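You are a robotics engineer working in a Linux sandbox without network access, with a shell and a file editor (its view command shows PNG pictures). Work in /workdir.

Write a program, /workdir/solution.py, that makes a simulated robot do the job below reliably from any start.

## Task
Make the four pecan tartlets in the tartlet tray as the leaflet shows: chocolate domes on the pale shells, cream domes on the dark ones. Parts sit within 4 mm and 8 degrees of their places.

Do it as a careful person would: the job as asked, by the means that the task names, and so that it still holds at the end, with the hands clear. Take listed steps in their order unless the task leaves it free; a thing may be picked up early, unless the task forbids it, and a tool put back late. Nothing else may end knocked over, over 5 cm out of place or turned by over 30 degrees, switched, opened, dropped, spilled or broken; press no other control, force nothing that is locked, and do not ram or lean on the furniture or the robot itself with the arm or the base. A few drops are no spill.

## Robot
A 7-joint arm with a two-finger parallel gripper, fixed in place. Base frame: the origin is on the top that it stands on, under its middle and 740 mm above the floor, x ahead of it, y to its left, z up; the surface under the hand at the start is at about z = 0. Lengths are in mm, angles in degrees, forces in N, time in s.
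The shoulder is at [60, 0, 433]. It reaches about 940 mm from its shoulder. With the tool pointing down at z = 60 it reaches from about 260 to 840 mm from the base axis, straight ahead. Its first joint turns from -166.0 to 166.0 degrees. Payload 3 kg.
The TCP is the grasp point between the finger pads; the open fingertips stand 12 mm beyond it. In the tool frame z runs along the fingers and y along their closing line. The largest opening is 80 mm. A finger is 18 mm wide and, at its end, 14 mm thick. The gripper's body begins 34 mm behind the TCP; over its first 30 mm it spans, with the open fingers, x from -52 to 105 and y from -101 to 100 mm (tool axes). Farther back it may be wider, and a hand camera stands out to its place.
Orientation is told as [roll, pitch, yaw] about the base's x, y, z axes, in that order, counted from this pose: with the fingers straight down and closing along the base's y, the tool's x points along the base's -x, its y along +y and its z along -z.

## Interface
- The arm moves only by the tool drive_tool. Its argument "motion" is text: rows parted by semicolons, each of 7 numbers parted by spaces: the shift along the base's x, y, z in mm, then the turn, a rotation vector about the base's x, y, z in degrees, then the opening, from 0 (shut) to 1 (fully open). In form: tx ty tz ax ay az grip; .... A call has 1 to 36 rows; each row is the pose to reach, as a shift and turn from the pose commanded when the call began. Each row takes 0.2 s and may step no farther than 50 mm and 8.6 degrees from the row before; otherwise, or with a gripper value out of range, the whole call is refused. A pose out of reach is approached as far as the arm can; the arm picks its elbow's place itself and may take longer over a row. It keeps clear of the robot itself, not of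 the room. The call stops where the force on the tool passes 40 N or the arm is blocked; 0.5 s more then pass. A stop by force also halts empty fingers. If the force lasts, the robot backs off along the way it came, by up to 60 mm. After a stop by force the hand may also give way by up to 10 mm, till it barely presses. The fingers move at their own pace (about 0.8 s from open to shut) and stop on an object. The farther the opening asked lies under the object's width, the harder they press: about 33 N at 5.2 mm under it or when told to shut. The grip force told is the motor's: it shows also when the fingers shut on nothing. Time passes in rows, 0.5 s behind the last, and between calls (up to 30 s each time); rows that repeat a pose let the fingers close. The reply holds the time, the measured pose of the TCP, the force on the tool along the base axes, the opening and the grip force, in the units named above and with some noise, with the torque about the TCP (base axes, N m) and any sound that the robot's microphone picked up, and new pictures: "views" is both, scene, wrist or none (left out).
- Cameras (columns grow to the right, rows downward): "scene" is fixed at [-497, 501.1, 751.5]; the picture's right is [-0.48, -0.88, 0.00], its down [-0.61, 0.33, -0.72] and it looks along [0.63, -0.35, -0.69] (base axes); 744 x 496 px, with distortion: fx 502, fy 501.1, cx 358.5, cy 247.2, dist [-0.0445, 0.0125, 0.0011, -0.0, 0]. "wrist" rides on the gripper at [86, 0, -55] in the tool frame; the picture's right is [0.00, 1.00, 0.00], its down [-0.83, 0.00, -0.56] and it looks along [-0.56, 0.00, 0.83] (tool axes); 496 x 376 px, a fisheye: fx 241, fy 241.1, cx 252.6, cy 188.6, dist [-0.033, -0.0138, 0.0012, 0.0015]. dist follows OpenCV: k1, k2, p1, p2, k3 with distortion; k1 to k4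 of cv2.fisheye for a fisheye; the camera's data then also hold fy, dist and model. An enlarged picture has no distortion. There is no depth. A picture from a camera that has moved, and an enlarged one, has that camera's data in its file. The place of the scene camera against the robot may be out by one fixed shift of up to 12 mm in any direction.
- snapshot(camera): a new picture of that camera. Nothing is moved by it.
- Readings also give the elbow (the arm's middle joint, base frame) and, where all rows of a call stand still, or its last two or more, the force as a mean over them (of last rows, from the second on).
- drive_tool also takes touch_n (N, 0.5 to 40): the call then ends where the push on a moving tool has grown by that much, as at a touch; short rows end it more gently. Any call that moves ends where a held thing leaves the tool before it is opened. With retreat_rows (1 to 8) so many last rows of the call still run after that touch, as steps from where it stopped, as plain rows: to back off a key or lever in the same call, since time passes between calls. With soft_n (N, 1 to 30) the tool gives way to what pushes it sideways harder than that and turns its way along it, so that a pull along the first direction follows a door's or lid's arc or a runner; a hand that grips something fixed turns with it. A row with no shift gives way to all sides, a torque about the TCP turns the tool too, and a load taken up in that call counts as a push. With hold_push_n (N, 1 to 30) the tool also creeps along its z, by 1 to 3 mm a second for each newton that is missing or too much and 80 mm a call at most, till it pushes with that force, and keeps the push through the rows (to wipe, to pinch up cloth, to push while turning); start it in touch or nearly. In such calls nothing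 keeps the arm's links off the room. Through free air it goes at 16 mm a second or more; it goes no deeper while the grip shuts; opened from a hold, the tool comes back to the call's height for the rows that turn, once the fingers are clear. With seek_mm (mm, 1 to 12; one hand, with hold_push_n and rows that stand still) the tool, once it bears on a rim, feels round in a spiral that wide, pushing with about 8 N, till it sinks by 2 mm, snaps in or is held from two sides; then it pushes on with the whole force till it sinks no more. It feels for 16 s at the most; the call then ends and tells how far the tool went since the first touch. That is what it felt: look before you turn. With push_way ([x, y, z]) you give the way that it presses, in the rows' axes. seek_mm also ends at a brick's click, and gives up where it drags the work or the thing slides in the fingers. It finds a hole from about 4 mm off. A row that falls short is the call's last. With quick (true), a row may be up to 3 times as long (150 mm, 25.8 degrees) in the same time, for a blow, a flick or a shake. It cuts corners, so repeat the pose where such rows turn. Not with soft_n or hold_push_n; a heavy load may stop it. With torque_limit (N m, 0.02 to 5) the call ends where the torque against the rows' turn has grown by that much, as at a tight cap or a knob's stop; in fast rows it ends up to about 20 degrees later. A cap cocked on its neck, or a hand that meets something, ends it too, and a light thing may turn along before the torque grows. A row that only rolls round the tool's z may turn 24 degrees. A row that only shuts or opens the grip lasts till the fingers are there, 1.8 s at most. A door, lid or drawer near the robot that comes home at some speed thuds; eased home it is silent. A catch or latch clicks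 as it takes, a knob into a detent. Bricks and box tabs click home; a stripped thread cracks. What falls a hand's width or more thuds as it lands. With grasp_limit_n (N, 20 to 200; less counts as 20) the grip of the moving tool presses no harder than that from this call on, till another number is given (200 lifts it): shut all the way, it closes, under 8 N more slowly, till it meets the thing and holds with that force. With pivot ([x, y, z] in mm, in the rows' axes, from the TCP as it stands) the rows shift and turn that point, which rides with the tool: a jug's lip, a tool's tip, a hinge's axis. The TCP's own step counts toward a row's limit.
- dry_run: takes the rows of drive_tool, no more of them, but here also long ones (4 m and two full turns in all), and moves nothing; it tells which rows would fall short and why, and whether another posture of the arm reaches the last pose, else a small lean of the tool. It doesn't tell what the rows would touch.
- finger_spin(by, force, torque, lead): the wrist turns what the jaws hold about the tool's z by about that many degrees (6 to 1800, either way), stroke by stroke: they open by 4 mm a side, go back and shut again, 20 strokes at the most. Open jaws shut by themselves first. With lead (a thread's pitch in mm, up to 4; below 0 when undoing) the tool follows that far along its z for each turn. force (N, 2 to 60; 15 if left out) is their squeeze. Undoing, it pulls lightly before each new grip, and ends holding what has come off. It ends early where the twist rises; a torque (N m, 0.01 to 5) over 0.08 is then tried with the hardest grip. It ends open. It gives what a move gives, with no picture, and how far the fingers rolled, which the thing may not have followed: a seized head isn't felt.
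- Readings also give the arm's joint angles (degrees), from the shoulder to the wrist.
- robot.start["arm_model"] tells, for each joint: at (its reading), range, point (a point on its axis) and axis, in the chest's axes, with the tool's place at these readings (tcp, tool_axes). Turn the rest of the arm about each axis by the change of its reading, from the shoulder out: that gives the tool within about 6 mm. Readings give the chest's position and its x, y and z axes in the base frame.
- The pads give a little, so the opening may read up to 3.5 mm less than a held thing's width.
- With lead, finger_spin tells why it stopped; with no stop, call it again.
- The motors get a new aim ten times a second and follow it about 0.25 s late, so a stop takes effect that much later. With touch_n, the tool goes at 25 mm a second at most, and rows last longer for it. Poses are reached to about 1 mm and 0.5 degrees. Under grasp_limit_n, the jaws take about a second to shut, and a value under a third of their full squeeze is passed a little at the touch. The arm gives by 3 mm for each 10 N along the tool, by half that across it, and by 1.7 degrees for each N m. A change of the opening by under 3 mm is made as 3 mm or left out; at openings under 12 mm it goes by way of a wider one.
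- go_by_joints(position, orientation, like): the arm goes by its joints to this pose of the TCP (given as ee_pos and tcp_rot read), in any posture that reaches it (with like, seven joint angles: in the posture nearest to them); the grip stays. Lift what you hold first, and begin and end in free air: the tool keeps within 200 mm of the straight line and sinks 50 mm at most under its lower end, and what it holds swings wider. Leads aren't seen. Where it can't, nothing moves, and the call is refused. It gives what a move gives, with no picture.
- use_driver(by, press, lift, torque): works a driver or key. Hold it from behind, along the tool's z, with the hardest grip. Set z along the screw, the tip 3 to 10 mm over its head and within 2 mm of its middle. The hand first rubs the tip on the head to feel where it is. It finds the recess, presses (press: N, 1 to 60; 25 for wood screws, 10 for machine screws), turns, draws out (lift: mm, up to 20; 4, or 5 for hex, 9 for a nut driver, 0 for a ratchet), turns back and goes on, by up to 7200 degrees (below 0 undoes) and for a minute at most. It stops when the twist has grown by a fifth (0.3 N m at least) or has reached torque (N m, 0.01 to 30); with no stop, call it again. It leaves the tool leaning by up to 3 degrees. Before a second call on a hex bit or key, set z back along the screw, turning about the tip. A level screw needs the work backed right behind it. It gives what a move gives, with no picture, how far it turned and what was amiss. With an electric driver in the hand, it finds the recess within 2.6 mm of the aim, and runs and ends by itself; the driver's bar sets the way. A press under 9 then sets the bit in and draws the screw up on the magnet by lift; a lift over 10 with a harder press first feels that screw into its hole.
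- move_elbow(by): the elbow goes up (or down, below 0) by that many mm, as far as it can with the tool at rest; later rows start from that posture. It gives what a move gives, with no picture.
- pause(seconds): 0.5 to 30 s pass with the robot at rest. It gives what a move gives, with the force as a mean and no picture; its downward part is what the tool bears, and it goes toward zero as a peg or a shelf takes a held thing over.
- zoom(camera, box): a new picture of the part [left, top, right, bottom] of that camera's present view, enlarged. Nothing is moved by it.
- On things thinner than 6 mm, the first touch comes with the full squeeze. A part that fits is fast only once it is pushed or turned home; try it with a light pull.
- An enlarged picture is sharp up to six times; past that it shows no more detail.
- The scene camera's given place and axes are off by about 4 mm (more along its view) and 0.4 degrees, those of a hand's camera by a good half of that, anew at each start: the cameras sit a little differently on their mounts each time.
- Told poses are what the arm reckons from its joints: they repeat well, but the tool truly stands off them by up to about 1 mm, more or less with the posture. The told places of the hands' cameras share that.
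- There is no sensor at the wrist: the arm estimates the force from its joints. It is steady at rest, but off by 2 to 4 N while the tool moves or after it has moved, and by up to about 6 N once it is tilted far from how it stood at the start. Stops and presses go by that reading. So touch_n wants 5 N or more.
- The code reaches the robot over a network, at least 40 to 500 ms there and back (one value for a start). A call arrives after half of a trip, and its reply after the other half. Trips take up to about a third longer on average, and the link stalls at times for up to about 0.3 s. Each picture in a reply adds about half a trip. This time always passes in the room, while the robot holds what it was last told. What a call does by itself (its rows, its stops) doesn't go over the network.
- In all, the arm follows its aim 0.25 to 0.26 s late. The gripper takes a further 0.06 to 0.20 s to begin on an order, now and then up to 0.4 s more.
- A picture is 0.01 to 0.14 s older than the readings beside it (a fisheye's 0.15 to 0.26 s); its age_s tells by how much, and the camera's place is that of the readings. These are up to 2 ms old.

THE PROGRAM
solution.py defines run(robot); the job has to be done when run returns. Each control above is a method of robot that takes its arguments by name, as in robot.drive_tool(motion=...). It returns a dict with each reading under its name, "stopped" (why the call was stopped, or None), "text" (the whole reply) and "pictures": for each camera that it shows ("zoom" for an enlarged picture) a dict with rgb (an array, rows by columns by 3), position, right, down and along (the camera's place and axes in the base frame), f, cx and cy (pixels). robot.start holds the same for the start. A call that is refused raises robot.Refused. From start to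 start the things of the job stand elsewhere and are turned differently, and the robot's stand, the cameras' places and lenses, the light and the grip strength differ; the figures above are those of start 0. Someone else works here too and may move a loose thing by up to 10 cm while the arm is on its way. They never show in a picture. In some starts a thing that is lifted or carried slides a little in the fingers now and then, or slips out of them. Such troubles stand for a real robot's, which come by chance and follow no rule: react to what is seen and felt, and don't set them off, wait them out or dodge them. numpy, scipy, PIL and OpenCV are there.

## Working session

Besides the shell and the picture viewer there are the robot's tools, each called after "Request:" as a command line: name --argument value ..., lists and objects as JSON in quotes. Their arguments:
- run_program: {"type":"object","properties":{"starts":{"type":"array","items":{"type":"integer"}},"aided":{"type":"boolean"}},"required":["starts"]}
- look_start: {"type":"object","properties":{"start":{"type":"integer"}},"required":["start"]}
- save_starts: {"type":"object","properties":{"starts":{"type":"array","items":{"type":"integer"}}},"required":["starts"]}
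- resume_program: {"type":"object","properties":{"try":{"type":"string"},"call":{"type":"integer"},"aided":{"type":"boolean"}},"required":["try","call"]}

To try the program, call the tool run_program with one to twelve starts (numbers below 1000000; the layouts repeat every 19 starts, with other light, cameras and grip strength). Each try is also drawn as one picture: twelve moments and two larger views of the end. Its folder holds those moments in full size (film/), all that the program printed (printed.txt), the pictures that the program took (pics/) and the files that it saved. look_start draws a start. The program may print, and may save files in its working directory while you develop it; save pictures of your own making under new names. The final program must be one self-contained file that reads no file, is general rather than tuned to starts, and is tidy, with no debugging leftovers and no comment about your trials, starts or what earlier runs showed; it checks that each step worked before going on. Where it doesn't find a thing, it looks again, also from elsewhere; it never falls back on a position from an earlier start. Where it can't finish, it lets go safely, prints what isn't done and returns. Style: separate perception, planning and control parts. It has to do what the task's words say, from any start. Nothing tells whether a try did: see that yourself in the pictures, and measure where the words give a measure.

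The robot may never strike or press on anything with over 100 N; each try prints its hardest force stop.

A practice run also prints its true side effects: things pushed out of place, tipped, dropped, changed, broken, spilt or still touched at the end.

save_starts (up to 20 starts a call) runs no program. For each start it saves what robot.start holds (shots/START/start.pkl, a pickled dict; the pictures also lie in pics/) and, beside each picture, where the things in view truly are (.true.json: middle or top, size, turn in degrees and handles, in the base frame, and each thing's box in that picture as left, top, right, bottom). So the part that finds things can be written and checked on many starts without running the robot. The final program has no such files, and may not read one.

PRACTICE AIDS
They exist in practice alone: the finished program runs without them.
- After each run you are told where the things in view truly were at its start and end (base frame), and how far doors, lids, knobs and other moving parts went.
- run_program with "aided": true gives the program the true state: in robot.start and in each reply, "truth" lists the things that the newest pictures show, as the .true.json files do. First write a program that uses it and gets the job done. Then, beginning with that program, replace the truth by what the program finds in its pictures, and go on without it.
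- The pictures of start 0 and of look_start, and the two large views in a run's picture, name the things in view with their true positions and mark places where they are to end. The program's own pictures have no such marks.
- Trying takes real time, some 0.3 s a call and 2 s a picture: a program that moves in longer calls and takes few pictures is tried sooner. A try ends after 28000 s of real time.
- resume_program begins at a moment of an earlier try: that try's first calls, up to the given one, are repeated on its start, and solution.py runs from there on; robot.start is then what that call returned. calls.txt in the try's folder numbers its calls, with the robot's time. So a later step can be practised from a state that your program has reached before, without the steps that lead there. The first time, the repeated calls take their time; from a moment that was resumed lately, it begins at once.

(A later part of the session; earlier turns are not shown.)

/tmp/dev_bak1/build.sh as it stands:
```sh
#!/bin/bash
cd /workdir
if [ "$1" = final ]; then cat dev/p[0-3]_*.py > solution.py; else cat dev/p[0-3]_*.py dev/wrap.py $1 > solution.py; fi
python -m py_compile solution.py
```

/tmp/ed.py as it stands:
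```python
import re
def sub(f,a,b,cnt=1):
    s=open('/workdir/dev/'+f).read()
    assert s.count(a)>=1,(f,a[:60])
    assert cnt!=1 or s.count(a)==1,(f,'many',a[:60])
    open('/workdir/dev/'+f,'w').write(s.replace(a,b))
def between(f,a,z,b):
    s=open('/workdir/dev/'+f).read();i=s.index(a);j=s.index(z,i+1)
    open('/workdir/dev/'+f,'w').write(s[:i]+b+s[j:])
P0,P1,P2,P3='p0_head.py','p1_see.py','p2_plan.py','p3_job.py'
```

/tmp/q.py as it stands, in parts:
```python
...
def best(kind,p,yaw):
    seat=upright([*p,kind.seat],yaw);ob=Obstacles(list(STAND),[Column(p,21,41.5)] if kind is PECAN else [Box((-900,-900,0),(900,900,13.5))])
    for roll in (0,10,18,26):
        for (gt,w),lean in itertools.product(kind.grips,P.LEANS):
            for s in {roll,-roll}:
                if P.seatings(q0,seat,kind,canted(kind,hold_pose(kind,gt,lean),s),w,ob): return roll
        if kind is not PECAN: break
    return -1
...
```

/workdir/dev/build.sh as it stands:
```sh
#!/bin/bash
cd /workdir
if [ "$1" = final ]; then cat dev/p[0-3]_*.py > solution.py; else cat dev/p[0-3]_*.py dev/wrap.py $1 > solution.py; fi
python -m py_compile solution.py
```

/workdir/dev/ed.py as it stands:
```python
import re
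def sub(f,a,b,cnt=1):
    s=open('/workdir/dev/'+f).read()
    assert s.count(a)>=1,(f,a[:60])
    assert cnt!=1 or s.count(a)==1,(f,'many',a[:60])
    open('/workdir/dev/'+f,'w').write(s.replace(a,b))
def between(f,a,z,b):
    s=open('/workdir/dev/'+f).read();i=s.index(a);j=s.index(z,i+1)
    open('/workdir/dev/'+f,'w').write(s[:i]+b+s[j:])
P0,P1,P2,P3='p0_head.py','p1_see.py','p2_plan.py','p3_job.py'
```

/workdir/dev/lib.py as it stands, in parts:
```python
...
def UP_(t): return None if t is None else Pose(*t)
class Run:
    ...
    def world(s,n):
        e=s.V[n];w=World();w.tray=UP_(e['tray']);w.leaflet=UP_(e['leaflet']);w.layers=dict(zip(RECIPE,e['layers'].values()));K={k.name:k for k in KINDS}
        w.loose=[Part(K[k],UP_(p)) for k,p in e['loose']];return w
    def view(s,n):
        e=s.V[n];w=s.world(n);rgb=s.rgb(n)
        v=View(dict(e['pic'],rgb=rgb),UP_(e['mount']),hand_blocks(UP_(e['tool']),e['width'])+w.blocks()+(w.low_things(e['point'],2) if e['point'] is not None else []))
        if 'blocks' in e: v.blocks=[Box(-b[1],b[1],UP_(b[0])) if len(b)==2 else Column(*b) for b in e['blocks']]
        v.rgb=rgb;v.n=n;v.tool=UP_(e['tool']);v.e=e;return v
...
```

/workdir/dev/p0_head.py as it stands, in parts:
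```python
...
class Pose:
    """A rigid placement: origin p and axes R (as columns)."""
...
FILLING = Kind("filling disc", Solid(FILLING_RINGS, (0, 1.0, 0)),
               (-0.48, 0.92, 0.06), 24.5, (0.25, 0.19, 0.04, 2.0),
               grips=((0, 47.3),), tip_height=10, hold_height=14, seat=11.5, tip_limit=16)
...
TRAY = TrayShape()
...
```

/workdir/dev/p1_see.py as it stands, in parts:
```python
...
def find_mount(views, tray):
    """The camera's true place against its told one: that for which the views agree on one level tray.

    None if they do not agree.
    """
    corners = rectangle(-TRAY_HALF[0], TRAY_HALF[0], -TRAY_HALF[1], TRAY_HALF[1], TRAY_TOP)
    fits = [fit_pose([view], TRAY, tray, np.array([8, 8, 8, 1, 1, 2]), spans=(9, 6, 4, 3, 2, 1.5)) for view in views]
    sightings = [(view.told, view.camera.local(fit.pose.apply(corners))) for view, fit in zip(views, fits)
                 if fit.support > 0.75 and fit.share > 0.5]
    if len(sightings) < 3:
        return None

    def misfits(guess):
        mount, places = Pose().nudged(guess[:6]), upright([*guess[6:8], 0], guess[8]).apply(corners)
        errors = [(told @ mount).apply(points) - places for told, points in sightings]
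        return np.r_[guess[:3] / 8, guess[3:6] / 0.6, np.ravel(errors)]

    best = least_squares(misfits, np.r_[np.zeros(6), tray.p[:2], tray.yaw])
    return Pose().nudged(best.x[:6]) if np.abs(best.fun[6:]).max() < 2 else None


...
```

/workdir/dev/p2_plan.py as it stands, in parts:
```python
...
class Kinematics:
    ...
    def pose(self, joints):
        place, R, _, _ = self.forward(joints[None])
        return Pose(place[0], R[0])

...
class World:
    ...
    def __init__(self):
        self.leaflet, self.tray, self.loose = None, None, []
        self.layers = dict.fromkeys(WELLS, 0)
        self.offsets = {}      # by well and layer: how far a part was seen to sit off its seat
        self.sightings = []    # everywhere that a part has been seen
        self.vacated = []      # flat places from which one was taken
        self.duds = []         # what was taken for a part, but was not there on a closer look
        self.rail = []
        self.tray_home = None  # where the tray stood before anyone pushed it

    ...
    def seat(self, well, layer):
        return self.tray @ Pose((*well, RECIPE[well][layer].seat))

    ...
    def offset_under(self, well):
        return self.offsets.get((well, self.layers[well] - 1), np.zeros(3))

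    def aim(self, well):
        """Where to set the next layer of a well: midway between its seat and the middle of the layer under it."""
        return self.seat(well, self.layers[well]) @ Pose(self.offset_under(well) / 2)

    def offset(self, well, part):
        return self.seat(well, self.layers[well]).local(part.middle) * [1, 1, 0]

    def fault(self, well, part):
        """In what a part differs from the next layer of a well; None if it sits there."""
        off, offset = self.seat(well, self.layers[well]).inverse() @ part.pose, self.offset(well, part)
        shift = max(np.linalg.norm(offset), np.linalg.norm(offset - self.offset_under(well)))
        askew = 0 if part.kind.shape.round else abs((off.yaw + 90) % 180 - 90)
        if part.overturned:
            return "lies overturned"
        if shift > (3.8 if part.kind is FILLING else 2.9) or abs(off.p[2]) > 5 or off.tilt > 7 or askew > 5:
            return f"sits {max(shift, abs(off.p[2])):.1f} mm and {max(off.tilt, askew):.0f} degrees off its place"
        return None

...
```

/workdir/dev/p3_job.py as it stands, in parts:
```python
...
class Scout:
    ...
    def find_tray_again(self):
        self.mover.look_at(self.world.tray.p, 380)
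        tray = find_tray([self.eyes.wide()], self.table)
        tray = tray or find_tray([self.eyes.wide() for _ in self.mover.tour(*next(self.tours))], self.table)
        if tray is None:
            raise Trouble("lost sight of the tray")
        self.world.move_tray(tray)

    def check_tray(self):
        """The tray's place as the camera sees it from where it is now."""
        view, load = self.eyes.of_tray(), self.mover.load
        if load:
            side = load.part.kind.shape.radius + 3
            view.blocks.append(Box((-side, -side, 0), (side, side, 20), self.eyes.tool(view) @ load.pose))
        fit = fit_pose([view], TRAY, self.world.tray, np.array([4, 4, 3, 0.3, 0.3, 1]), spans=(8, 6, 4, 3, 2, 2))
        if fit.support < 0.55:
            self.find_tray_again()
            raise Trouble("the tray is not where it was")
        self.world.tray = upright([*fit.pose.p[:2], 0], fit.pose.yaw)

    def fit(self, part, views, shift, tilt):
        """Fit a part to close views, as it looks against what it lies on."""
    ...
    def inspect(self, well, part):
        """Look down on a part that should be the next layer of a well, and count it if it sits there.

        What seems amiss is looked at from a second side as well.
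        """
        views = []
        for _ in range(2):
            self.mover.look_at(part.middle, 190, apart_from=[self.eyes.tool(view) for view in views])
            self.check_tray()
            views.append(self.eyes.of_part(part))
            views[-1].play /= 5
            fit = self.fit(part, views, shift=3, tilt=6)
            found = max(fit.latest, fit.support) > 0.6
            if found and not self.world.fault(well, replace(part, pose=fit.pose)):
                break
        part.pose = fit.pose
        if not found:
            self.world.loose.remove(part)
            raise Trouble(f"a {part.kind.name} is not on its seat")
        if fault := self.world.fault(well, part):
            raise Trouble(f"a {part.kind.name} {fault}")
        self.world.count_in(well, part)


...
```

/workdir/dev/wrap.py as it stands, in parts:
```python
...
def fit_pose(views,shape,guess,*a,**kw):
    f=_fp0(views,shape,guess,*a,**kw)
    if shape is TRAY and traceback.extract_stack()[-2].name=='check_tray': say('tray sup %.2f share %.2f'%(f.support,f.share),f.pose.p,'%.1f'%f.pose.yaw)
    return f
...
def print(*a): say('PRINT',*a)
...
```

```bash
cd /workdir/dev; cat > /tmp/t.py <<'EOF'
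import sys; sys.path.insert(0,'/workdir/dev')
from lib import *
R=Run('042_start35')
for e in R.log:
    if e['t']=='call' and (409<=e['n']<=416 or 448<=e['n']<=453 or 708<=e['n']<=713) and 'ee_pos' in e['r']:
        r=e['r'];print(e['n'],e['k'],e['kw'].get('motion','').split(';')[-1],r['ee_pos'],r['tcp_rot'],r['wrist_force'],r['gripper_width'],r['grip_force'])
R=Run('042_start39')
ns=[n for n,e in R.V.items() if 'calibrate' in e['stack'] and 'check_tray' not in e['stack'] and 'find_tray_again' not in e['stack']];print(ns)
import lib
for grp in (ns[:4],ns[4:8]):
    views=[R.view(n) for n in grp];tray=UP_(R.V[grp[0]]['tray'])
    fits=[fit_pose([view], TRAY, tray, np.array([8, 8, 8, 1, 1, 2]), spans=(9, 6, 4, 3, 2, 1.5)) for view in views]
    for f,v in zip(fits,views): print(f.pose.p,'%.2f %.2f sup %.2f share %.2f'%(f.pose.yaw,f.pose.tilt,f.support,f.share),v.e['joints'])
    ls0=lib.least_squares
    def ls(*a):
        b=ls0(*a);print(b.x.round(2).tolist(),b.fun[6:].reshape(-1,4,3).mean(1),np.abs(b.fun[6:]).max());return b
    lib.least_squares=ls;find_mount(views,tray);lib.least_squares=ls0
EOF
python /tmp/t.py
```

```text
411 drive_tool  -0.9741 -0.8790 0.0000 -0.1053 0.0067 0.0142 0.5156 [192.9, 167.3, 61.4] [-0.1, -15.1, -177.5] [1.5, -0.5, 0.0] 41.4 1.0
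412 drive_tool  -0.7741 0.1210 -17.5689 -0.0089 0.0109 -0.0118 0.5156 [191.6, 166.6, 44.0] [0.0, -15.2, -177.5] [3.0, -1.4, -0.4] 41.4 1.0
413 drive_tool  0.0000 0.0000 0.0000 0.0000 0.0000 0.0000 0.6300 [191.5, 166.6, 44.0] [0.0, -15.2, -177.5] [2.9, -1.2, -0.2] 50.4 0.1
414 drive_tool  0.0000 0.0000 18.0000 0.0000 0.0000 0.0000 0.6300 [191.9, 166.8, 62.3] [-0.1, -15.2, -177.5] [0.7, -1.8, 0.9] 50.4 0.1
415 drive_tool  0.0000 0.0000 0.0000 0.0000 0.0000 0.0000 1.0000 [191.8, 166.8, 62.2] [0.0, -15.2, -177.5] [0.8, -1.8, 0.9] 80.1 0.1
416 go_by_joints  [223.1, 184.2, 60.7] [3.7, -8.4, 170.9] [-0.2, -2.0, -0.4] 80.1 0.0
449 drive_tool  -1.3105 -0.8362 0.0000 -0.1977 -0.0018 0.0080 0.5171 [192.3, 167.6, 61.9] [0.5, -15.5, -177.6] [0.0, -1.0, -1.6] 41.6 1.3
450 drive_tool  -0.1105 -0.3362 -18.3365 0.2925 -0.1811 -0.0244 0.5171 [191.6, 166.7, 43.5] [0.1, -15.3, -177.5] [1.5, -2.0, -0.8] 41.6 0.7
451 drive_tool  0.0000 0.0000 0.0000 0.0000 0.0000 0.0000 0.6325 [191.6, 166.7, 43.5] [0.1, -15.3, -177.5] [1.5, -2.1, -0.6] 50.6 0.0
452 drive_tool  0.0000 0.0000 18.0109 0.0000 0.0000 0.0000 0.6325 [192.1, 167.1, 61.9] [0.0, -15.3, -177.5] [2.1, 0.3, -1.1] 50.6 0.1
453 drive_tool  0.0000 0.0000 0.0000 0.0000 0.0000 0.0000 1.0000 [192.1, 167.0, 61.8] [0.1, -15.3, -177.4] [1.9, 0.2, -1.1] 79.4 0.0
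709 drive_tool  -0.5107 -0.5034 0.0000 -0.1092 0.0920 0.0700 0.4056 [192.7, 167.0, 77.6] [0.0, -14.8, -177.7] [3.8, -2.4, -1.9] 32.3 0.7
710 drive_tool  -0.1107 0.4966 -17.9208 -0.1092 0.0920 0.0700 0.4056 [192.6, 167.9, 59.9] [0.3, -14.9, -177.5] [0.6, -0.2, 0.0] 32.3 0.6
711 drive_tool  0.0000 0.0000 0.0000 0.0000 0.0000 0.0000 0.5162 [192.6, 167.9, 59.9] [0.3, -14.9, -177.5] [0.6, -0.2, 0.0] 41.4 0.0
712 drive_tool  0.0000 0.0000 18.0000 0.0000 0.0000 0.0000 0.5162 [192.8, 168.0, 78.3] [0.3, -14.9, -177.5] [-0.6, -1.0, -1.3] 41.4 0.1
713 drive_tool  0.0000 0.0000 0.0000 0.0000 0.0000 0.0000 1.0000 [192.8, 168.0, 78.3] [0.3, -14.9, -177.5] [-0.6, -1.0, -1.2] 80.1 0.1
[23, 27, 30, 35, 43, 47, 50, 55]
[330.    1.6   3. ] -130.13 0.37 sup 1.00 share 1.00 [-41.7  16.7  29.  146.4  -0.6  43.   18.4]
[329.7   4.1   3.4] -130.17 0.30 sup 0.99 share 1.00 [ 37.3  10.9 -15.8 153.8 -20.9  37.3 -19.7]
[327.3   1.6   3.9] -130.32 0.35 sup 1.00 share 1.00 [   3.4    4.2   -2.8  156.1    0.4   41.7 -179.8]
[327.3  -2.1   1. ] -130.21 0.21 sup 1.00 share 0.95 [ -83.4   27.9   40.   160.  -127.3   -8.1 -158.2]
[-0.8, -4.14, 1.7, -0.21, -0.07, 0.52, 327.78, 1.82, -130.69] [[-0.5  1.   0.5]
 [ 0.7 -0.4  0.8]
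 [-0.3  0.2  0. ]
 [-0.  -0.8 -1.2]] 2.010669463108769
[330.7   3.3   3.7] -130.13 0.29 sup 1.00 share 1.00 [ 39.7  16.3 -26.4 146.1  -0.2  43.2 -17.2]
[329.7   1.    3.1] -130.09 0.37 sup 1.00 share 1.00 [-38.7  10.8  18.  154.   20.4  37.4  20.8]
[327.5   2.2   3.7] -130.32 0.35 sup 1.00 share 1.00 [ -10.7    4.2   11.1  156.4   -1.1   41.4 -178.7]
[327.8   7.5   1.3] -130.10 0.26 sup 1.00 share 1.00 [  68.9   22.5   -8.4  157.9  124.8  -22.1 -183.8]
[-0.33, -3.53, 1.94, -0.04, 0.06, 0.37, 328.31, 3.09, -130.47] [[-0.4 -0.9  1.1]
 [ 0.3  0.7  0.6]
 [-0.5 -1.3 -0.2]
 [ 0.6  1.5 -1.2]] 1.7636820701025044
```

```bash
cd /workdir/dev; cat > /tmp/e.py <<'EOF'
import sys; sys.path.insert(0,'/workdir/dev')
from ed import *
sub(P1,"np.abs(best.fun[6:]).max() < 2 else","np.abs(best.fun[6:]).max() < 3 else")
sub(P3,'''        """The tray's place as the camera sees it from where it is now."""''','''        """The tray's place as the camera sees it from where it is now, if enough of it shows."""''')
sub(P3,'''        if fit.support < 0.55:
            self.find_tray_again()''','''        if fit.share < 0.08:
            return
        if fit.support < 0.55:
            self.find_tray_again()''')
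sub(P2,"        self.offsets = {}      # by well and layer: how far a part was seen to sit off its seat\n",
"        self.offsets = {}      # by well and layer: how far a part was seen to sit off its seat\n        self.trims = {}        # by well and layer: what to allow for after a part came to sit amiss\n")
between(P2,"    def aim(self, well):","    def offset(self",'''    def aim(self, well):
        """Where to set the next layer of a well: midway between its seat and the middle of the layer under it."""
        layer = self.layers[well]
        return self.seat(well, layer) @ Pose(self.offset_under(well) / 2 + self.trims.get((well, layer), 0))

    def trim(self, well, part):
        """Aim a little against the way in which a part has missed its place."""
        miss, key = self.offset(well, part) - self.offset_under(well) / 2, (well, self.layers[well])
        if np.linalg.norm(miss) < 4.5:
            self.trims[key] = self.trims.get(key, 0) - miss / 2

''')
sub(P2,'''        """In what a part differs from the next layer of a well; None if it sits there."""''','''        """In what a part differs from the next layer of a well; None if it sits there.

        The margin to what the task allows shrinks for a part that is hard to put right.
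        """''')
sub(P2,"        if shift > (3.8 if part.kind is FILLING else 2.9) or","        limit = 3.8 if part.kind is FILLING else min(2.9 + 0.2 * len(part.setbacks), 3.8)\n        if shift > limit or")
sub(P3,'''        if fault := self.world.fault(well, part):
''','''        if fault := self.world.fault(well, part):
            self.world.trim(well, part)
''')
EOF
python /tmp/e.py; ./build.sh; grep -n "def add_layer" -A14 p3_job.py
```

```text
588:    def add_layer(self, well, part):
589-        """A part that sits in its well a little amiss and cannot be taken again is left as it is."""
590-        in_well = not self.mover.load and self.world.well_at(part.middle) == well
591-        try:
592-            if in_well and not self.world.fault(well, part) or self.bring(well, part):
593-                self.scout.inspect(well, part)
594-        except OutOfReach:
595-            if not in_well or part.overturned or part.pose.distance(self.world.aim(well)) > 8:
596-                raise
597-            print(f"not put right: a {part.kind.name} {self.world.fault(well, part)}")
598-            self.world.count_in(well, part)
599-
600-    def recover(self, part):
601-        """Get clear after a step has failed, and find the part again."""
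602-        part.setbacks.append(self.arm.pose)
```

```bash
cd /workdir/dev; cat > /tmp/e.py <<'EOF'
import sys; sys.path.insert(0,'/workdir/dev')
from ed import *
between(P2,"        miss, key = self.offset(well","    def offset(self",'''        miss = self.offset(well, part) - self.offset_under(well) / 2
        self.trims[well, self.layers[well]] = -miss / 2 if np.linalg.norm(miss) < 4.5 else 0

''')
sub(P2,"min(2.9 + 0.2 * len(part.setbacks), 3.8)","np.clip(2.6 + 0.3 * len(part.setbacks), 2.9, 3.8)")
EOF
python /tmp/e.py; ./build.sh; cp p[0-3]*.py ../bak/b/
```

```text
(no output)
```

Request:
run_program --starts '[40,41,42,43,44,45,46,47,48,54]' --aided true

```text
start 40: the program ran to its end; ended at 806 s after 627 calls; force stops 0; side effects: none; picture: runs/043_start40/film.png
truly, at the start (base frame, mm): tartlet tray middle [313.0, 131.0, 8.0], turned -97.0 degrees; plain tartlet shell middle [66.0, 544.0, 10.0], turned 4.0 degrees; pecan filling disc middle [536.0, 348.0, 8.0], turned 168.0 degrees; chocolate dome middle [398.0, -109.0, 9.0], turned 109.0 degrees; pecan half middle [215.0, -58.0, 19.0], turned -86.0 degrees; cocoa tartlet shell middle [50.0, 327.0, 10.0], turned -41.0 degrees; pecan filling disc middle [180.0, 661.0, 8.0], turned -155.0 degrees; bourbon cream dome middle [337.0, -21.0, 15.0], turned 21.0 degrees; pecan half middle [215.0, -133.0, 19.0], turned -94.0 degrees; cocoa tartlet shell middle [213.0, 288.0, 16.0], turned 0.0 degrees; pecan filling disc middle [424.0, 603.0, 8.0], turned 33.0 degrees; plain tartlet shell middle [322.0, 424.0, 16.0], turned 124.0 degrees; pecan filling disc middle [223.0, 382.0, 14.0], turned -89.0 degrees; chocolate dome middle [328.0, -289.0, 15.0], turned 133.0 degrees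; leaflet middle [541.0, 61.0, 133.0], turned -90.0 degrees; shell board middle [260.0, 430.0, 3.0], turned -90.0 degrees
truly, at the end (base frame, mm): tartlet tray middle [313.0, 131.0, 8.0], turned -97.0 degrees; plain tartlet shell middle [363.0, 80.0, 17.0], turned 2.0 degrees; pecan filling disc middle [285.0, 181.0, 19.0], turned 174.0 degrees; chocolate dome middle [285.0, 180.0, 35.0], turned -87.0 degrees; pecan half middle [273.0, 91.0, 49.0], turned -97.0 degrees; cocoa tartlet shell middle [374.0, 169.0, 17.0], turned -62.0 degrees; pecan filling disc middle [373.0, 169.0, 19.0], turned 127.0 degrees; bourbon cream dome middle [274.0, 90.0, 35.0], turned 30.0 degrees; pecan half middle [284.0, 180.0, 49.0], turned -97.0 degrees; cocoa tartlet shell middle [273.0, 90.0, 17.0], turned -3.0 degrees; pecan filling disc middle [363.0, 81.0, 19.0], turned 132.0 degrees; bourbon cream dome middle [374.0, 169.0, 35.0], turned 151.0 degrees; pecan half middle [362.0, 80.0, 49.0], turned 83.0 degrees; plain tartlet shell middle [284.0, 180.0, 17.0], turned 122.0 degrees; pecan filling disc middle [274.0, 89.0, 19.0], turned 44.0 degrees; chocolate dome middle [361.0, 80.0, 35.0], turned 134.0 degrees
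TRUE 0.2 0.5 0.8 0.9 | 1.1 1.5 1.2 1.5 | 0.2 2.2 0.3 0.5 | 18.1y0 1.2y0 0.8y0 0.9y0
calls 627 real 432 cpu 46 layers [4, 4, 4, 4] troubles 0

start 41: the program ran to its end; ended at 973 s after 686 calls; force stops 0; side effects: none; picture: runs/043_start41/film.png
truly, at the start (base frame, mm): tartlet tray middle [233.0, 141.0, 8.0], turned -95.0 degrees; plain tartlet shell middle [122.0, 634.0, 10.0], turned 52.0 degrees; pecan filling disc middle [365.0, 546.0, 12.0], turned 34.0 degrees; chocolate dome middle [331.0, -128.0, 14.0], turned 166.0 degrees; pecan half middle [185.0, -59.0, 19.0], turned -85.0 degrees; cocoa tartlet shell middle [11.0, 300.0, 10.0], turned -58.0 degrees; pecan filling disc middle [6.0, 407.0, 8.0], turned -153.0 degrees; bourbon cream dome middle [319.0, -31.0, 15.0], turned 97.0 degrees; pecan half middle [186.0, -134.0, 19.0], turned -93.0 degrees; cocoa tartlet shell middle [312.0, 308.0, 16.0], turned 151.0 degrees; pecan filling disc middle [416.0, 316.0, 8.0], turned -167.0 degrees; bourbon cream dome middle [302.0, -319.0, 15.0], turned -51.0 degrees; pecan half middle [187.0, -208.0, 19.0], turned -85.0 degrees; plain tartlet shell middle [270.0, 544.0, 16.0], turned 96.0 degrees; pecan filling disc middle [346.0, 458.0, 14.0], turned 146.0 degrees; chocolate dome middle [195.0, -353.0, 14.0], turned -40.0 degrees
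truly, at the end (base frame, mm): tartlet tray middle [233.0, 141.0, 8.0], turned -95.0 degrees; plain tartlet shell middle [284.0, 91.0, 17.0], turned 127.0 degrees; pecan filling disc middle [293.0, 182.0, 19.0], turned 56.0 degrees; chocolate dome middle [201.0, 188.0, 35.0], turned -153.0 degrees; pecan half middle [197.0, 99.0, 49.0], turned -95.0 degrees; cocoa tartlet shell middle [293.0, 181.0, 17.0], turned -81.0 degrees; pecan filling disc middle [285.0, 92.0, 19.0], turned -88.0 degrees; bourbon cream dome middle [196.0, 99.0, 35.0], turned 111.0 degrees; pecan half middle [202.0, 189.0, 49.0], turned -95.0 degrees; cocoa tartlet shell middle [195.0, 99.0, 17.0], turned 48.0 degrees; pecan filling disc middle [195.0, 99.0, 19.0], turned 14.0 degrees; bourbon cream dome middle [293.0, 182.0, 35.0], turned 129.0 degrees; pecan half middle [284.0, 91.0, 49.0], turned -95.0 degrees; plain tartlet shell middle [204.0, 190.0, 17.0], turned 63.0 degrees; pecan filling disc middle [204.0, 191.0, 19.0], turned -92.0 degrees; chocolate dome middle [285.0, 91.0, 35.0], turned -176.0 degrees
TRUE 0.3 0.9 1.5 0.2 | 1.1 0.7 2.4 0.2 | 1.1 0.3 2.2 0.8 | - 0.9y0 1.1y0 1.8y0
calls 686 real 508 cpu 54 layers [4, 4, 4, 4] troubles 1

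start 42: the program ran to its end; ended at 756 s after 618 calls; force stops 0; side effects: none; picture: runs/043_start42/film.png
truly, at the start (base frame, mm): tartlet tray middle [367.0, -36.0, 8.0], turned 45.0 degrees; plain tartlet shell middle [734.0, 104.0, 10.0], turned 41.0 degrees; pecan filling disc middle [330.0, 282.0, 8.0], turned -178.0 degrees; chocolate dome middle [208.0, -413.0, 9.0], turned 143.0 degrees; pecan half middle [192.0, -107.0, 19.0], turned -132.0 degrees; cocoa tartlet shell middle [589.0, 16.0, 10.0], turned -117.0 degrees; pecan filling disc middle [642.0, 344.0, 14.0], turned -96.0 degrees; bourbon cream dome middle [169.0, -333.0, 14.0], turned 130.0 degrees; pecan half middle [139.0, -159.0, 19.0], turned -140.0 degrees; cocoa tartlet shell middle [237.0, 91.0, 10.0], turned 142.0 degrees; pecan filling disc middle [456.0, 277.0, 8.0], turned -46.0 degrees; bourbon cream dome middle [10.0, -393.0, 9.0], turned 157.0 degrees; pecan half middle [85.0, -211.0, 19.0], turned -132.0 degrees; plain tartlet shell middle [733.0, 281.0, 14.0], turned 137.0 degrees; pecan filling disc middle [595.0, 243.0, 14.0], turned -12.0 degrees; chocolate dome middle [242.0, -270.0, 13.0], turned 33.0 degrees
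truly, at the end (base frame, mm): tartlet tray middle [367.0, -36.0, 8.0], turned 45.0 degrees; plain tartlet shell middle [358.0, -91.0, 17.0], turned 125.0 degrees; pecan filling disc middle [297.0, -28.0, 19.0], turned -3.0 degrees; chocolate dome middle [359.0, 36.0, 35.0], turned -126.0 degrees; pecan half middle [296.0, -27.0, 49.0], turned -135.0 degrees; cocoa tartlet shell middle [423.0, -28.0, 17.0], turned -170.0 degrees; pecan filling disc middle [424.0, -28.0, 19.0], turned -149.0 degrees; bourbon cream dome middle [298.0, -28.0, 35.0], turned -14.0 degrees; pecan half middle [358.0, -91.0, 49.0], turned -136.0 degrees; cocoa tartlet shell middle [296.0, -27.0, 17.0], turned 127.0 degrees; pecan filling disc middle [358.0, -91.0, 19.0], turned -55.0 degrees; bourbon cream dome middle [423.0, -28.0, 35.0], turned 125.0 degrees; pecan half middle [360.0, 36.0, 49.0], turned 44.0 degrees; plain tartlet shell middle [359.0, 36.0, 17.0], turned -104.0 degrees; pecan filling disc middle [360.0, 35.0, 19.0], turned 53.0 degrees; chocolate dome middle [359.0, -92.0, 35.0], turned 136.0 degrees
TRUE 1.3 0.6 1.5 0.3 | 1.4 0.9 1.5 1.2 | 2.4 0.6 0.3 0.3 | 1.3y0 1.0y1 1.5y1 -
calls 618 real 437 cpu 50 layers [4, 4, 4, 4] troubles 0

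start 43: the program ran to its end; ended at 739 s after 619 calls; force stops 0; side effects: none; picture: runs/043_start43/film.png
truly, at the start (base frame, mm): tartlet tray middle [239.0, 131.0, 8.0], turned -88.0 degrees; plain tartlet shell middle [465.0, 597.0, 10.0], turned -45.0 degrees; pecan filling disc middle [106.0, 615.0, 12.0], turned 122.0 degrees; chocolate dome middle [231.0, -413.0, 9.0], turned -59.0 degrees; pecan half middle [215.0, -58.0, 19.0], turned -86.0 degrees; cocoa tartlet shell middle [272.0, 314.0, 16.0], turned -108.0 degrees; pecan filling disc middle [240.0, 495.0, 14.0], turned -136.0 degrees; bourbon cream dome middle [322.0, -73.0, 15.0], turned -36.0 degrees; pecan half middle [215.0, -133.0, 19.0], turned -94.0 degrees; cocoa tartlet shell middle [43.0, 471.0, 10.0], turned -49.0 degrees; pecan filling disc middle [198.0, 622.0, 12.0], turned -7.0 degrees; bourbon cream dome middle [348.0, -144.0, 15.0], turned 85.0 degrees; pecan half middle [215.0, -207.0, 19.0], turned -86.0 degrees; plain tartlet shell middle [259.0, 414.0, 16.0], turned -95.0 degrees; pecan filling disc middle [19.0, 305.0, 8.0], turned -114.0 degrees; chocolate dome middle [462.0, -216.0, 9.0], turned -76.0 degrees
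truly, at the end (base frame, mm): tartlet tray middle [239.0, 131.0, 8.0], turned -88.0 degrees; plain tartlet shell middle [295.0, 87.0, 17.0], turned -30.0 degrees; pecan filling disc middle [294.0, 86.0, 19.0], turned -148.0 degrees; chocolate dome middle [295.0, 87.0, 35.0], turned 167.0 degrees; pecan half middle [203.0, 174.0, 49.0], turned -89.0 degrees; cocoa tartlet shell middle [205.0, 85.0, 17.0], turned -62.0 degrees; pecan filling disc middle [205.0, 85.0, 19.0], turned -17.0 degrees; bourbon cream dome middle [205.0, 85.0, 35.0], turned -59.0 degrees; pecan half middle [205.0, 85.0, 49.0], turned -89.0 degrees; cocoa tartlet shell middle [293.0, 176.0, 17.0], turned -59.0 degrees; pecan filling disc middle [293.0, 176.0, 19.0], turned 77.0 degrees; bourbon cream dome middle [292.0, 178.0, 35.0], turned 87.0 degrees; pecan half middle [293.0, 176.0, 49.0], turned 92.0 degrees; plain tartlet shell middle [203.0, 174.0, 17.0], turned -148.0 degrees; pecan filling disc middle [204.0, 175.0, 19.0], turned -155.0 degrees; chocolate dome middle [203.0, 174.0, 35.0], turned 139.0 degrees
TRUE 2.0 1.8 0.9 1.6 | 2.0 3.2 0.6 1.6 | 1.4 1.8 0.9 1.6 | 2.0y0 18.2y1 0.9y1 1.6y1
calls 619 real 420 cpu 44 layers [4, 4, 4, 4] troubles 0

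start 44: the program ran to its end; ended at 892 s after 654 calls; force stops 0; side effects: none; picture: runs/043_start44/film.png
truly, at the start (base frame, mm): tartlet tray middle [272.0, 222.0, 8.0], turned -89.0 degrees; plain tartlet shell middle [160.0, 606.0, 15.0], turned -132.0 degrees; pecan filling disc middle [282.0, 582.0, 14.0], turned 60.0 degrees; chocolate dome middle [335.0, -98.0, 13.0], turned -44.0 degrees; pecan half middle [189.0, 2.0, 19.0], turned -87.0 degrees; cocoa tartlet shell middle [218.0, 391.0, 16.0], turned -81.0 degrees; pecan filling disc middle [146.0, 500.0, 11.0], turned 91.0 degrees; bourbon cream dome middle [262.0, -191.0, 15.0], turned -88.0 degrees; pecan half middle [188.0, -73.0, 19.0], turned -95.0 degrees; cocoa tartlet shell middle [406.0, 629.0, 10.0], turned -104.0 degrees; pecan filling disc middle [347.0, 487.0, 14.0], turned -95.0 degrees; pecan half middle [187.0, -147.0, 19.0], turned -87.0 degrees; plain tartlet shell middle [101.0, 288.0, 10.0], turned -94.0 degrees; pecan filling disc middle [393.0, 721.0, 8.0], turned 41.0 degrees; chocolate dome middle [238.0, -267.0, 15.0], turned -180.0 degrees; pecan half middle [185.0, -222.0, 19.0], turned -95.0 degrees
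truly, at the end (base frame, mm): tartlet tray middle [272.0, 222.0, 8.0], turned -89.0 degrees; plain tartlet shell middle [327.0, 178.0, 17.0], turned -102.0 degrees; pecan filling disc middle [328.0, 178.0, 19.0], turned 62.0 degrees; chocolate dome middle [237.0, 267.0, 35.0], turned 127.0 degrees; pecan half middle [238.0, 176.0, 49.0], turned -89.0 degrees; cocoa tartlet shell middle [238.0, 176.0, 17.0], turned 15.0 degrees; pecan filling disc middle [237.0, 267.0, 19.0], turned 122.0 degrees; bourbon cream dome middle [237.0, 176.0, 35.0], turned -42.0 degrees; pecan half middle [236.0, 267.0, 49.0], turned -89.0 degrees; cocoa tartlet shell middle [326.0, 268.0, 17.0], turned 172.0 degrees; pecan filling disc middle [237.0, 176.0, 19.0], turned 28.0 degrees; bourbon cream dome middle [326.0, 267.0, 35.0], turned 151.0 degrees; pecan half middle [329.0, 178.0, 49.0], turned 91.0 degrees; plain tartlet shell middle [236.0, 266.0, 17.0], turned -97.0 degrees; pecan filling disc middle [327.0, 269.0, 19.0], turned 161.0 degrees; chocolate dome middle [329.0, 178.0, 35.0], turned -143.0 degrees
TRUE 1.2 1.8 1.3 0.9 | 1.0 0.8 0.6 1.8 | 1.5 0.2 0.6 1.8 | - 0.2y0 1.4y0 0.9y0
calls 654 real 471 cpu 54 layers [4, 4, 4, 4] troubles 1

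start 45: the program ran to its end; ended at 945 s after 780 calls; force stops 0; side effects: none; picture: runs/043_start45/film.png
truly, at the start (base frame, mm): tartlet tray middle [274.0, 28.0, 8.0], turned -87.0 degrees; plain tartlet shell middle [447.0, 536.0, 10.0], turned -165.0 degrees; pecan filling disc middle [133.0, 517.0, 11.0], turned 113.0 degrees; chocolate dome middle [117.0, -481.0, 9.0], turned 133.0 degrees; pecan half middle [204.0, -153.0, 19.0], turned -88.0 degrees; cocoa tartlet shell middle [101.0, 290.0, 14.0], turned 89.0 degrees; pecan filling disc middle [385.0, 253.0, 8.0], turned 106.0 degrees; bourbon cream dome middle [522.0, -326.0, 9.0], turned -162.0 degrees; pecan half middle [202.0, -228.0, 19.0], turned -96.0 degrees; cocoa tartlet shell middle [255.0, 314.0, 16.0], turned -176.0 degrees; pecan filling disc middle [363.0, 418.0, 8.0], turned 98.0 degrees; bourbon cream dome middle [433.0, -243.0, 9.0], turned -21.0 degrees; pecan half middle [199.0, -302.0, 19.0], turned -88.0 degrees; plain tartlet shell middle [191.0, 189.0, 16.0], turned 66.0 degrees; pecan filling disc middle [226.0, 461.0, 14.0], turned 132.0 degrees; chocolate dome middle [352.0, -330.0, 13.0], turned -130.0 degrees
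truly, at the end (base frame, mm): tartlet tray middle [274.0, 28.0, 8.0], turned -87.0 degrees; plain tartlet shell middle [332.0, -13.0, 17.0], turned -90.0 degrees; pecan filling disc middle [333.0, -13.0, 19.0], turned 60.0 degrees; chocolate dome middle [334.0, -13.0, 35.0], turned -126.0 degrees; pecan half middle [238.0, 71.0, 49.0], turned -86.0 degrees; cocoa tartlet shell middle [327.0, 77.0, 17.0], turned 53.0 degrees; pecan filling disc middle [239.0, 72.0, 19.0], turned -47.0 degrees; bourbon cream dome middle [327.0, 77.0, 35.0], turned -130.0 degrees; pecan half middle [242.0, -19.0, 49.0], turned -87.0 degrees; cocoa tartlet shell middle [242.0, -19.0, 17.0], turned 12.0 degrees; pecan filling disc middle [243.0, -19.0, 19.0], turned -88.0 degrees; bourbon cream dome middle [243.0, -19.0, 35.0], turned 138.0 degrees; pecan half middle [327.0, 79.0, 49.0], turned -86.0 degrees; plain tartlet shell middle [238.0, 72.0, 17.0], turned 72.0 degrees; pecan filling disc middle [328.0, 77.0, 19.0], turned -137.0 degrees; chocolate dome middle [240.0, 73.0, 35.0], turned 74.0 degrees
TRUE 1.3 1.0 0.9 0.5 | 1.2 1.2 1.6 0.7 | 1.3 2.0 3.0 0.7 | 3.2y1 19.1y0 0.3y1 0.5y0
calls 780 real 517 cpu 60 layers [4, 4, 4, 4] troubles 4

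start 46: the program ran to its end; ended at 1071 s after 634 calls; force stops 0; side effects: none; picture: runs/043_start46/film.png
truly, at the start (base frame, mm): tartlet tray middle [270.0, 144.0, 8.0], turned -87.0 degrees; plain tartlet shell middle [173.0, 671.0, 10.0], turned 72.0 degrees; pecan filling disc middle [355.0, 559.0, 12.0], turned 74.0 degrees; chocolate dome middle [247.0, -377.0, 9.0], turned 102.0 degrees; pecan half middle [191.0, -50.0, 19.0], turned -83.0 degrees; cocoa tartlet shell middle [296.0, 425.0, 16.0], turned -22.0 degrees; pecan filling disc middle [40.0, 333.0, 8.0], turned 144.0 degrees; bourbon cream dome middle [292.0, -42.0, 15.0], turned 113.0 degrees; pecan half middle [195.0, -125.0, 19.0], turned -91.0 degrees; cocoa tartlet shell middle [204.0, 317.0, 16.0], turned 179.0 degrees; pecan filling disc middle [454.0, 645.0, 8.0], turned 86.0 degrees; bourbon cream dome middle [345.0, -216.0, 14.0], turned -73.0 degrees; pecan half middle [198.0, -200.0, 19.0], turned -83.0 degrees; plain tartlet shell middle [265.0, 537.0, 16.0], turned 81.0 degrees; pecan filling disc middle [403.0, 300.0, 8.0], turned 22.0 degrees; chocolate dome middle [398.0, -100.0, 9.0], turned 118.0 degrees
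truly, at the end (base frame, mm): tartlet tray middle [270.0, 144.0, 8.0], turned -87.0 degrees; plain tartlet shell middle [327.0, 101.0, 17.0], turned 136.0 degrees; pecan filling disc middle [323.0, 192.0, 19.0], turned -37.0 degrees; chocolate dome middle [327.0, 102.0, 35.0], turned -141.0 degrees; pecan half middle [233.0, 188.0, 49.0], turned -88.0 degrees; cocoa tartlet shell middle [323.0, 192.0, 17.0], turned -36.0 degrees; pecan filling disc middle [236.0, 98.0, 19.0], turned 134.0 degrees; bourbon cream dome middle [238.0, 98.0, 35.0], turned 129.0 degrees; pecan half middle [237.0, 98.0, 49.0], turned -87.0 degrees; cocoa tartlet shell middle [237.0, 98.0, 17.0], turned -147.0 degrees; pecan filling disc middle [327.0, 102.0, 19.0], turned 146.0 degrees; bourbon cream dome middle [323.0, 193.0, 35.0], turned -67.0 degrees; pecan half middle [323.0, 192.0, 49.0], turned 93.0 degrees; plain tartlet shell middle [233.0, 188.0, 17.0], turned -176.0 degrees; pecan filling disc middle [234.0, 188.0, 19.0], turned -175.0 degrees; chocolate dome middle [235.0, 188.0, 35.0], turned -90.0 degrees
TRUE 0.6 1.6 1.1 1.6 | 0.6 1.3 0.9 2.5 | 1.3 1.3 1.6 0.8 | 0.6y0 - 1.1y1 1.6y0
calls 634 real 511 cpu 51 layers [4, 4, 4, 4] troubles 0

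start 47: the program ran to its end; ended at 1040 s after 616 calls; force stops 0; side effects: none; picture: runs/043_start47/film.png
truly, at the start (base frame, mm): tartlet tray middle [245.0, 176.0, 8.0], turned -90.0 degrees; plain tartlet shell middle [34.0, 534.0, 10.0], turned 112.0 degrees; pecan filling disc middle [105.0, 693.0, 8.0], turned 16.0 degrees; chocolate dome middle [366.0, -86.0, 13.0], turned 6.0 degrees; pecan half middle [215.0, -8.0, 19.0], turned -86.0 degrees; cocoa tartlet shell middle [134.0, 425.0, 10.0], turned -1.0 degrees; pecan filling disc middle [372.0, 564.0, 11.0], turned 24.0 degrees; bourbon cream dome middle [276.0, 12.0, 15.0], turned 153.0 degrees; pecan half middle [215.0, -83.0, 19.0], turned -94.0 degrees; cocoa tartlet shell middle [228.0, 433.0, 16.0], turned -86.0 degrees; pecan filling disc middle [258.0, 331.0, 14.0], turned -24.0 degrees; bourbon cream dome middle [344.0, -239.0, 15.0], turned 176.0 degrees; pecan half middle [215.0, -157.0, 19.0], turned -86.0 degrees; plain tartlet shell middle [402.0, 342.0, 10.0], turned 175.0 degrees; pecan filling disc middle [380.0, 418.0, 8.0], turned 80.0 degrees; chocolate dome middle [267.0, -389.0, 9.0], turned 4.0 degrees
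truly, at the end (base frame, mm): tartlet tray middle [245.0, 176.0, 8.0], turned -90.0 degrees; plain tartlet shell middle [301.0, 130.0, 17.0], turned 171.0 degrees; pecan filling disc middle [303.0, 221.0, 19.0], turned 78.0 degrees; chocolate dome middle [211.0, 222.0, 35.0], turned -137.0 degrees; pecan half middle [210.0, 131.0, 49.0], turned -90.0 degrees; cocoa tartlet shell middle [301.0, 221.0, 17.0], turned -35.0 degrees; pecan filling disc middle [301.0, 131.0, 19.0], turned -105.0 degrees; bourbon cream dome middle [212.0, 130.0, 35.0], turned 166.0 degrees; pecan half middle [211.0, 222.0, 49.0], turned -90.0 degrees; cocoa tartlet shell middle [210.0, 131.0, 17.0], turned -8.0 degrees; pecan filling disc middle [210.0, 130.0, 19.0], turned 176.0 degrees; bourbon cream dome middle [300.0, 222.0, 35.0], turned 118.0 degrees; pecan half middle [302.0, 131.0, 49.0], turned -90.0 degrees; plain tartlet shell middle [210.0, 220.0, 17.0], turned 30.0 degrees; pecan filling disc middle [210.0, 222.0, 19.0], turned -105.0 degrees; chocolate dome middle [301.0, 131.0, 35.0], turned -112.0 degrees
TRUE 0.0 1.0 1.4 1.0 | 2.0 0.0 1.4 1.4 | 1.4 0.0 1.0 1.4 | - 1.0y0 1.0y0 1.0y0
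calls 616 real 482 cpu 47 layers [4, 4, 4, 4] troubles 0

start 48: the program ran to its end; ended at 965 s after 681 calls; force stops 0; side effects: none; picture: runs/043_start48/film.png
truly, at the start (base frame, mm): tartlet tray middle [441.0, -290.0, 8.0], turned 0.0 degrees; plain tartlet shell middle [696.0, -25.0, 10.0], turned -49.0 degrees; pecan filling disc middle [614.0, -405.0, 8.0], turned -11.0 degrees; chocolate dome middle [448.0, -117.0, 9.0], turned 1.0 degrees; pecan half middle [250.0, -188.0, 19.0], turned -175.0 degrees; cocoa tartlet shell middle [777.0, -415.0, 10.0], turned 77.0 degrees; pecan filling disc middle [690.0, -226.0, 14.0], turned -140.0 degrees; bourbon cream dome middle [296.0, -336.0, 13.0], turned -167.0 degrees; pecan half middle [175.0, -188.0, 19.0], turned 177.0 degrees; cocoa tartlet shell middle [796.0, -296.0, 16.0], turned 126.0 degrees; pecan filling disc middle [593.0, -299.0, 14.0], turned 72.0 degrees; bourbon cream dome middle [160.0, -396.0, 9.0], turned 153.0 degrees; pecan half middle [100.0, -189.0, 19.0], turned -175.0 degrees; plain tartlet shell middle [597.0, -72.0, 10.0], turned 48.0 degrees; pecan filling disc middle [625.0, -508.0, 8.0], turned -132.0 degrees; chocolate dome middle [44.0, -420.0, 9.0], turned 32.0 degrees
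truly, at the end (base frame, mm): tartlet tray middle [441.0, -290.0, 8.0], turned 0.0 degrees; plain tartlet shell middle [486.0, -234.0, 17.0], turned -84.0 degrees; pecan filling disc middle [397.0, -323.0, 19.0], turned -72.0 degrees; chocolate dome middle [397.0, -324.0, 35.0], turned -71.0 degrees; pecan half middle [398.0, -233.0, 49.0], turned 180.0 degrees; cocoa tartlet shell middle [398.0, -233.0, 17.0], turned -68.0 degrees; pecan filling disc middle [486.0, -323.0, 19.0], turned 160.0 degrees; bourbon cream dome middle [398.0, -233.0, 35.0], turned -112.0 degrees; pecan half middle [396.0, -324.0, 49.0], turned 179.0 degrees; cocoa tartlet shell middle [487.0, -323.0, 17.0], turned -161.0 degrees; pecan filling disc middle [398.0, -233.0, 19.0], turned 111.0 degrees; bourbon cream dome middle [485.0, -323.0, 35.0], turned -176.0 degrees; pecan half middle [487.0, -233.0, 49.0], turned 179.0 degrees; plain tartlet shell middle [397.0, -322.0, 17.0], turned 57.0 degrees; pecan filling disc middle [487.0, -234.0, 19.0], turned -60.0 degrees; chocolate dome middle [486.0, -234.0, 35.0], turned 1.0 degrees
TRUE 2.2 0.0 2.2 1.4 | 2.2 1.0 1.4 1.0 | 2.2 0.0 1.0 1.4 | 2.2y0 1.4y1 0.0y1 -
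calls 681 real 500 cpu 58 layers [4, 4, 4, 4] troubles 5

start 54: the program ran to its end; ended at 1352 s after 980 calls; force stops 0; side effects: none; picture: runs/043_start54/film.png
truly, at the start (base frame, mm): tartlet tray middle [232.0, 123.0, 8.0], turned -87.0 degrees; plain tartlet shell middle [279.0, 280.0, 16.0], turned 178.0 degrees; pecan filling disc middle [149.0, 546.0, 11.0], turned -17.0 degrees; chocolate dome middle [360.0, -28.0, 12.0], turned 167.0 degrees; pecan half middle [202.0, -69.0, 19.0], turned -88.0 degrees; cocoa tartlet shell middle [215.0, 459.0, 16.0], turned 26.0 degrees; pecan filling disc middle [47.0, 573.0, 8.0], turned -153.0 degrees; bourbon cream dome middle [429.0, 9.0, 9.0], turned 17.0 degrees; pecan half middle [200.0, -144.0, 19.0], turned -96.0 degrees; cocoa tartlet shell middle [108.0, 374.0, 10.0], turned 101.0 degrees; pecan filling disc middle [432.0, 536.0, 8.0], turned 153.0 degrees; bourbon cream dome middle [262.0, -375.0, 12.0], turned 166.0 degrees; pecan half middle [198.0, -218.0, 19.0], turned -88.0 degrees; plain tartlet shell middle [432.0, 657.0, 10.0], turned -102.0 degrees; pecan filling disc middle [429.0, 163.0, 8.0], turned 36.0 degrees; chocolate dome middle [439.0, -178.0, 9.0], turned 118.0 degrees
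truly, at the end (base frame, mm): tartlet tray middle [232.0, 123.0, 8.0], turned -87.0 degrees; plain tartlet shell middle [195.0, 167.0, 17.0], turned -118.0 degrees; pecan filling disc middle [199.0, 76.0, 19.0], turned -13.0 degrees; chocolate dome middle [197.0, 166.0, 35.0], turned 144.0 degrees; pecan half middle [195.0, 166.0, 49.0], turned -88.0 degrees; cocoa tartlet shell middle [284.0, 171.0, 17.0], turned 0.0 degrees; pecan filling disc middle [289.0, 81.0, 19.0], turned -28.0 degrees; bourbon cream dome middle [199.0, 77.0, 35.0], turned 149.0 degrees; pecan half middle [198.0, 77.0, 49.0], turned -88.0 degrees; cocoa tartlet shell middle [199.0, 76.0, 17.0], turned 127.0 degrees; pecan filling disc middle [284.0, 171.0, 19.0], turned -82.0 degrees; bourbon cream dome middle [284.0, 171.0, 35.0], turned -102.0 degrees; pecan half middle [284.0, 170.0, 49.0], turned 94.0 degrees; plain tartlet shell middle [289.0, 81.0, 17.0], turned -57.0 degrees; pecan filling disc middle [195.0, 167.0, 19.0], turned -103.0 degrees; chocolate dome middle [289.0, 81.0, 35.0], turned -85.0 degrees
TRUE 1.6 1.3 1.1 1.4 | 1.6 1.3 1.1 1.4 | 1.6 1.3 1.3 1.6 | 1.8y1 - 0.7y1 2.5y1
calls 980 real 653 cpu 70 layers [4, 4, 4, 4] troubles 7
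```

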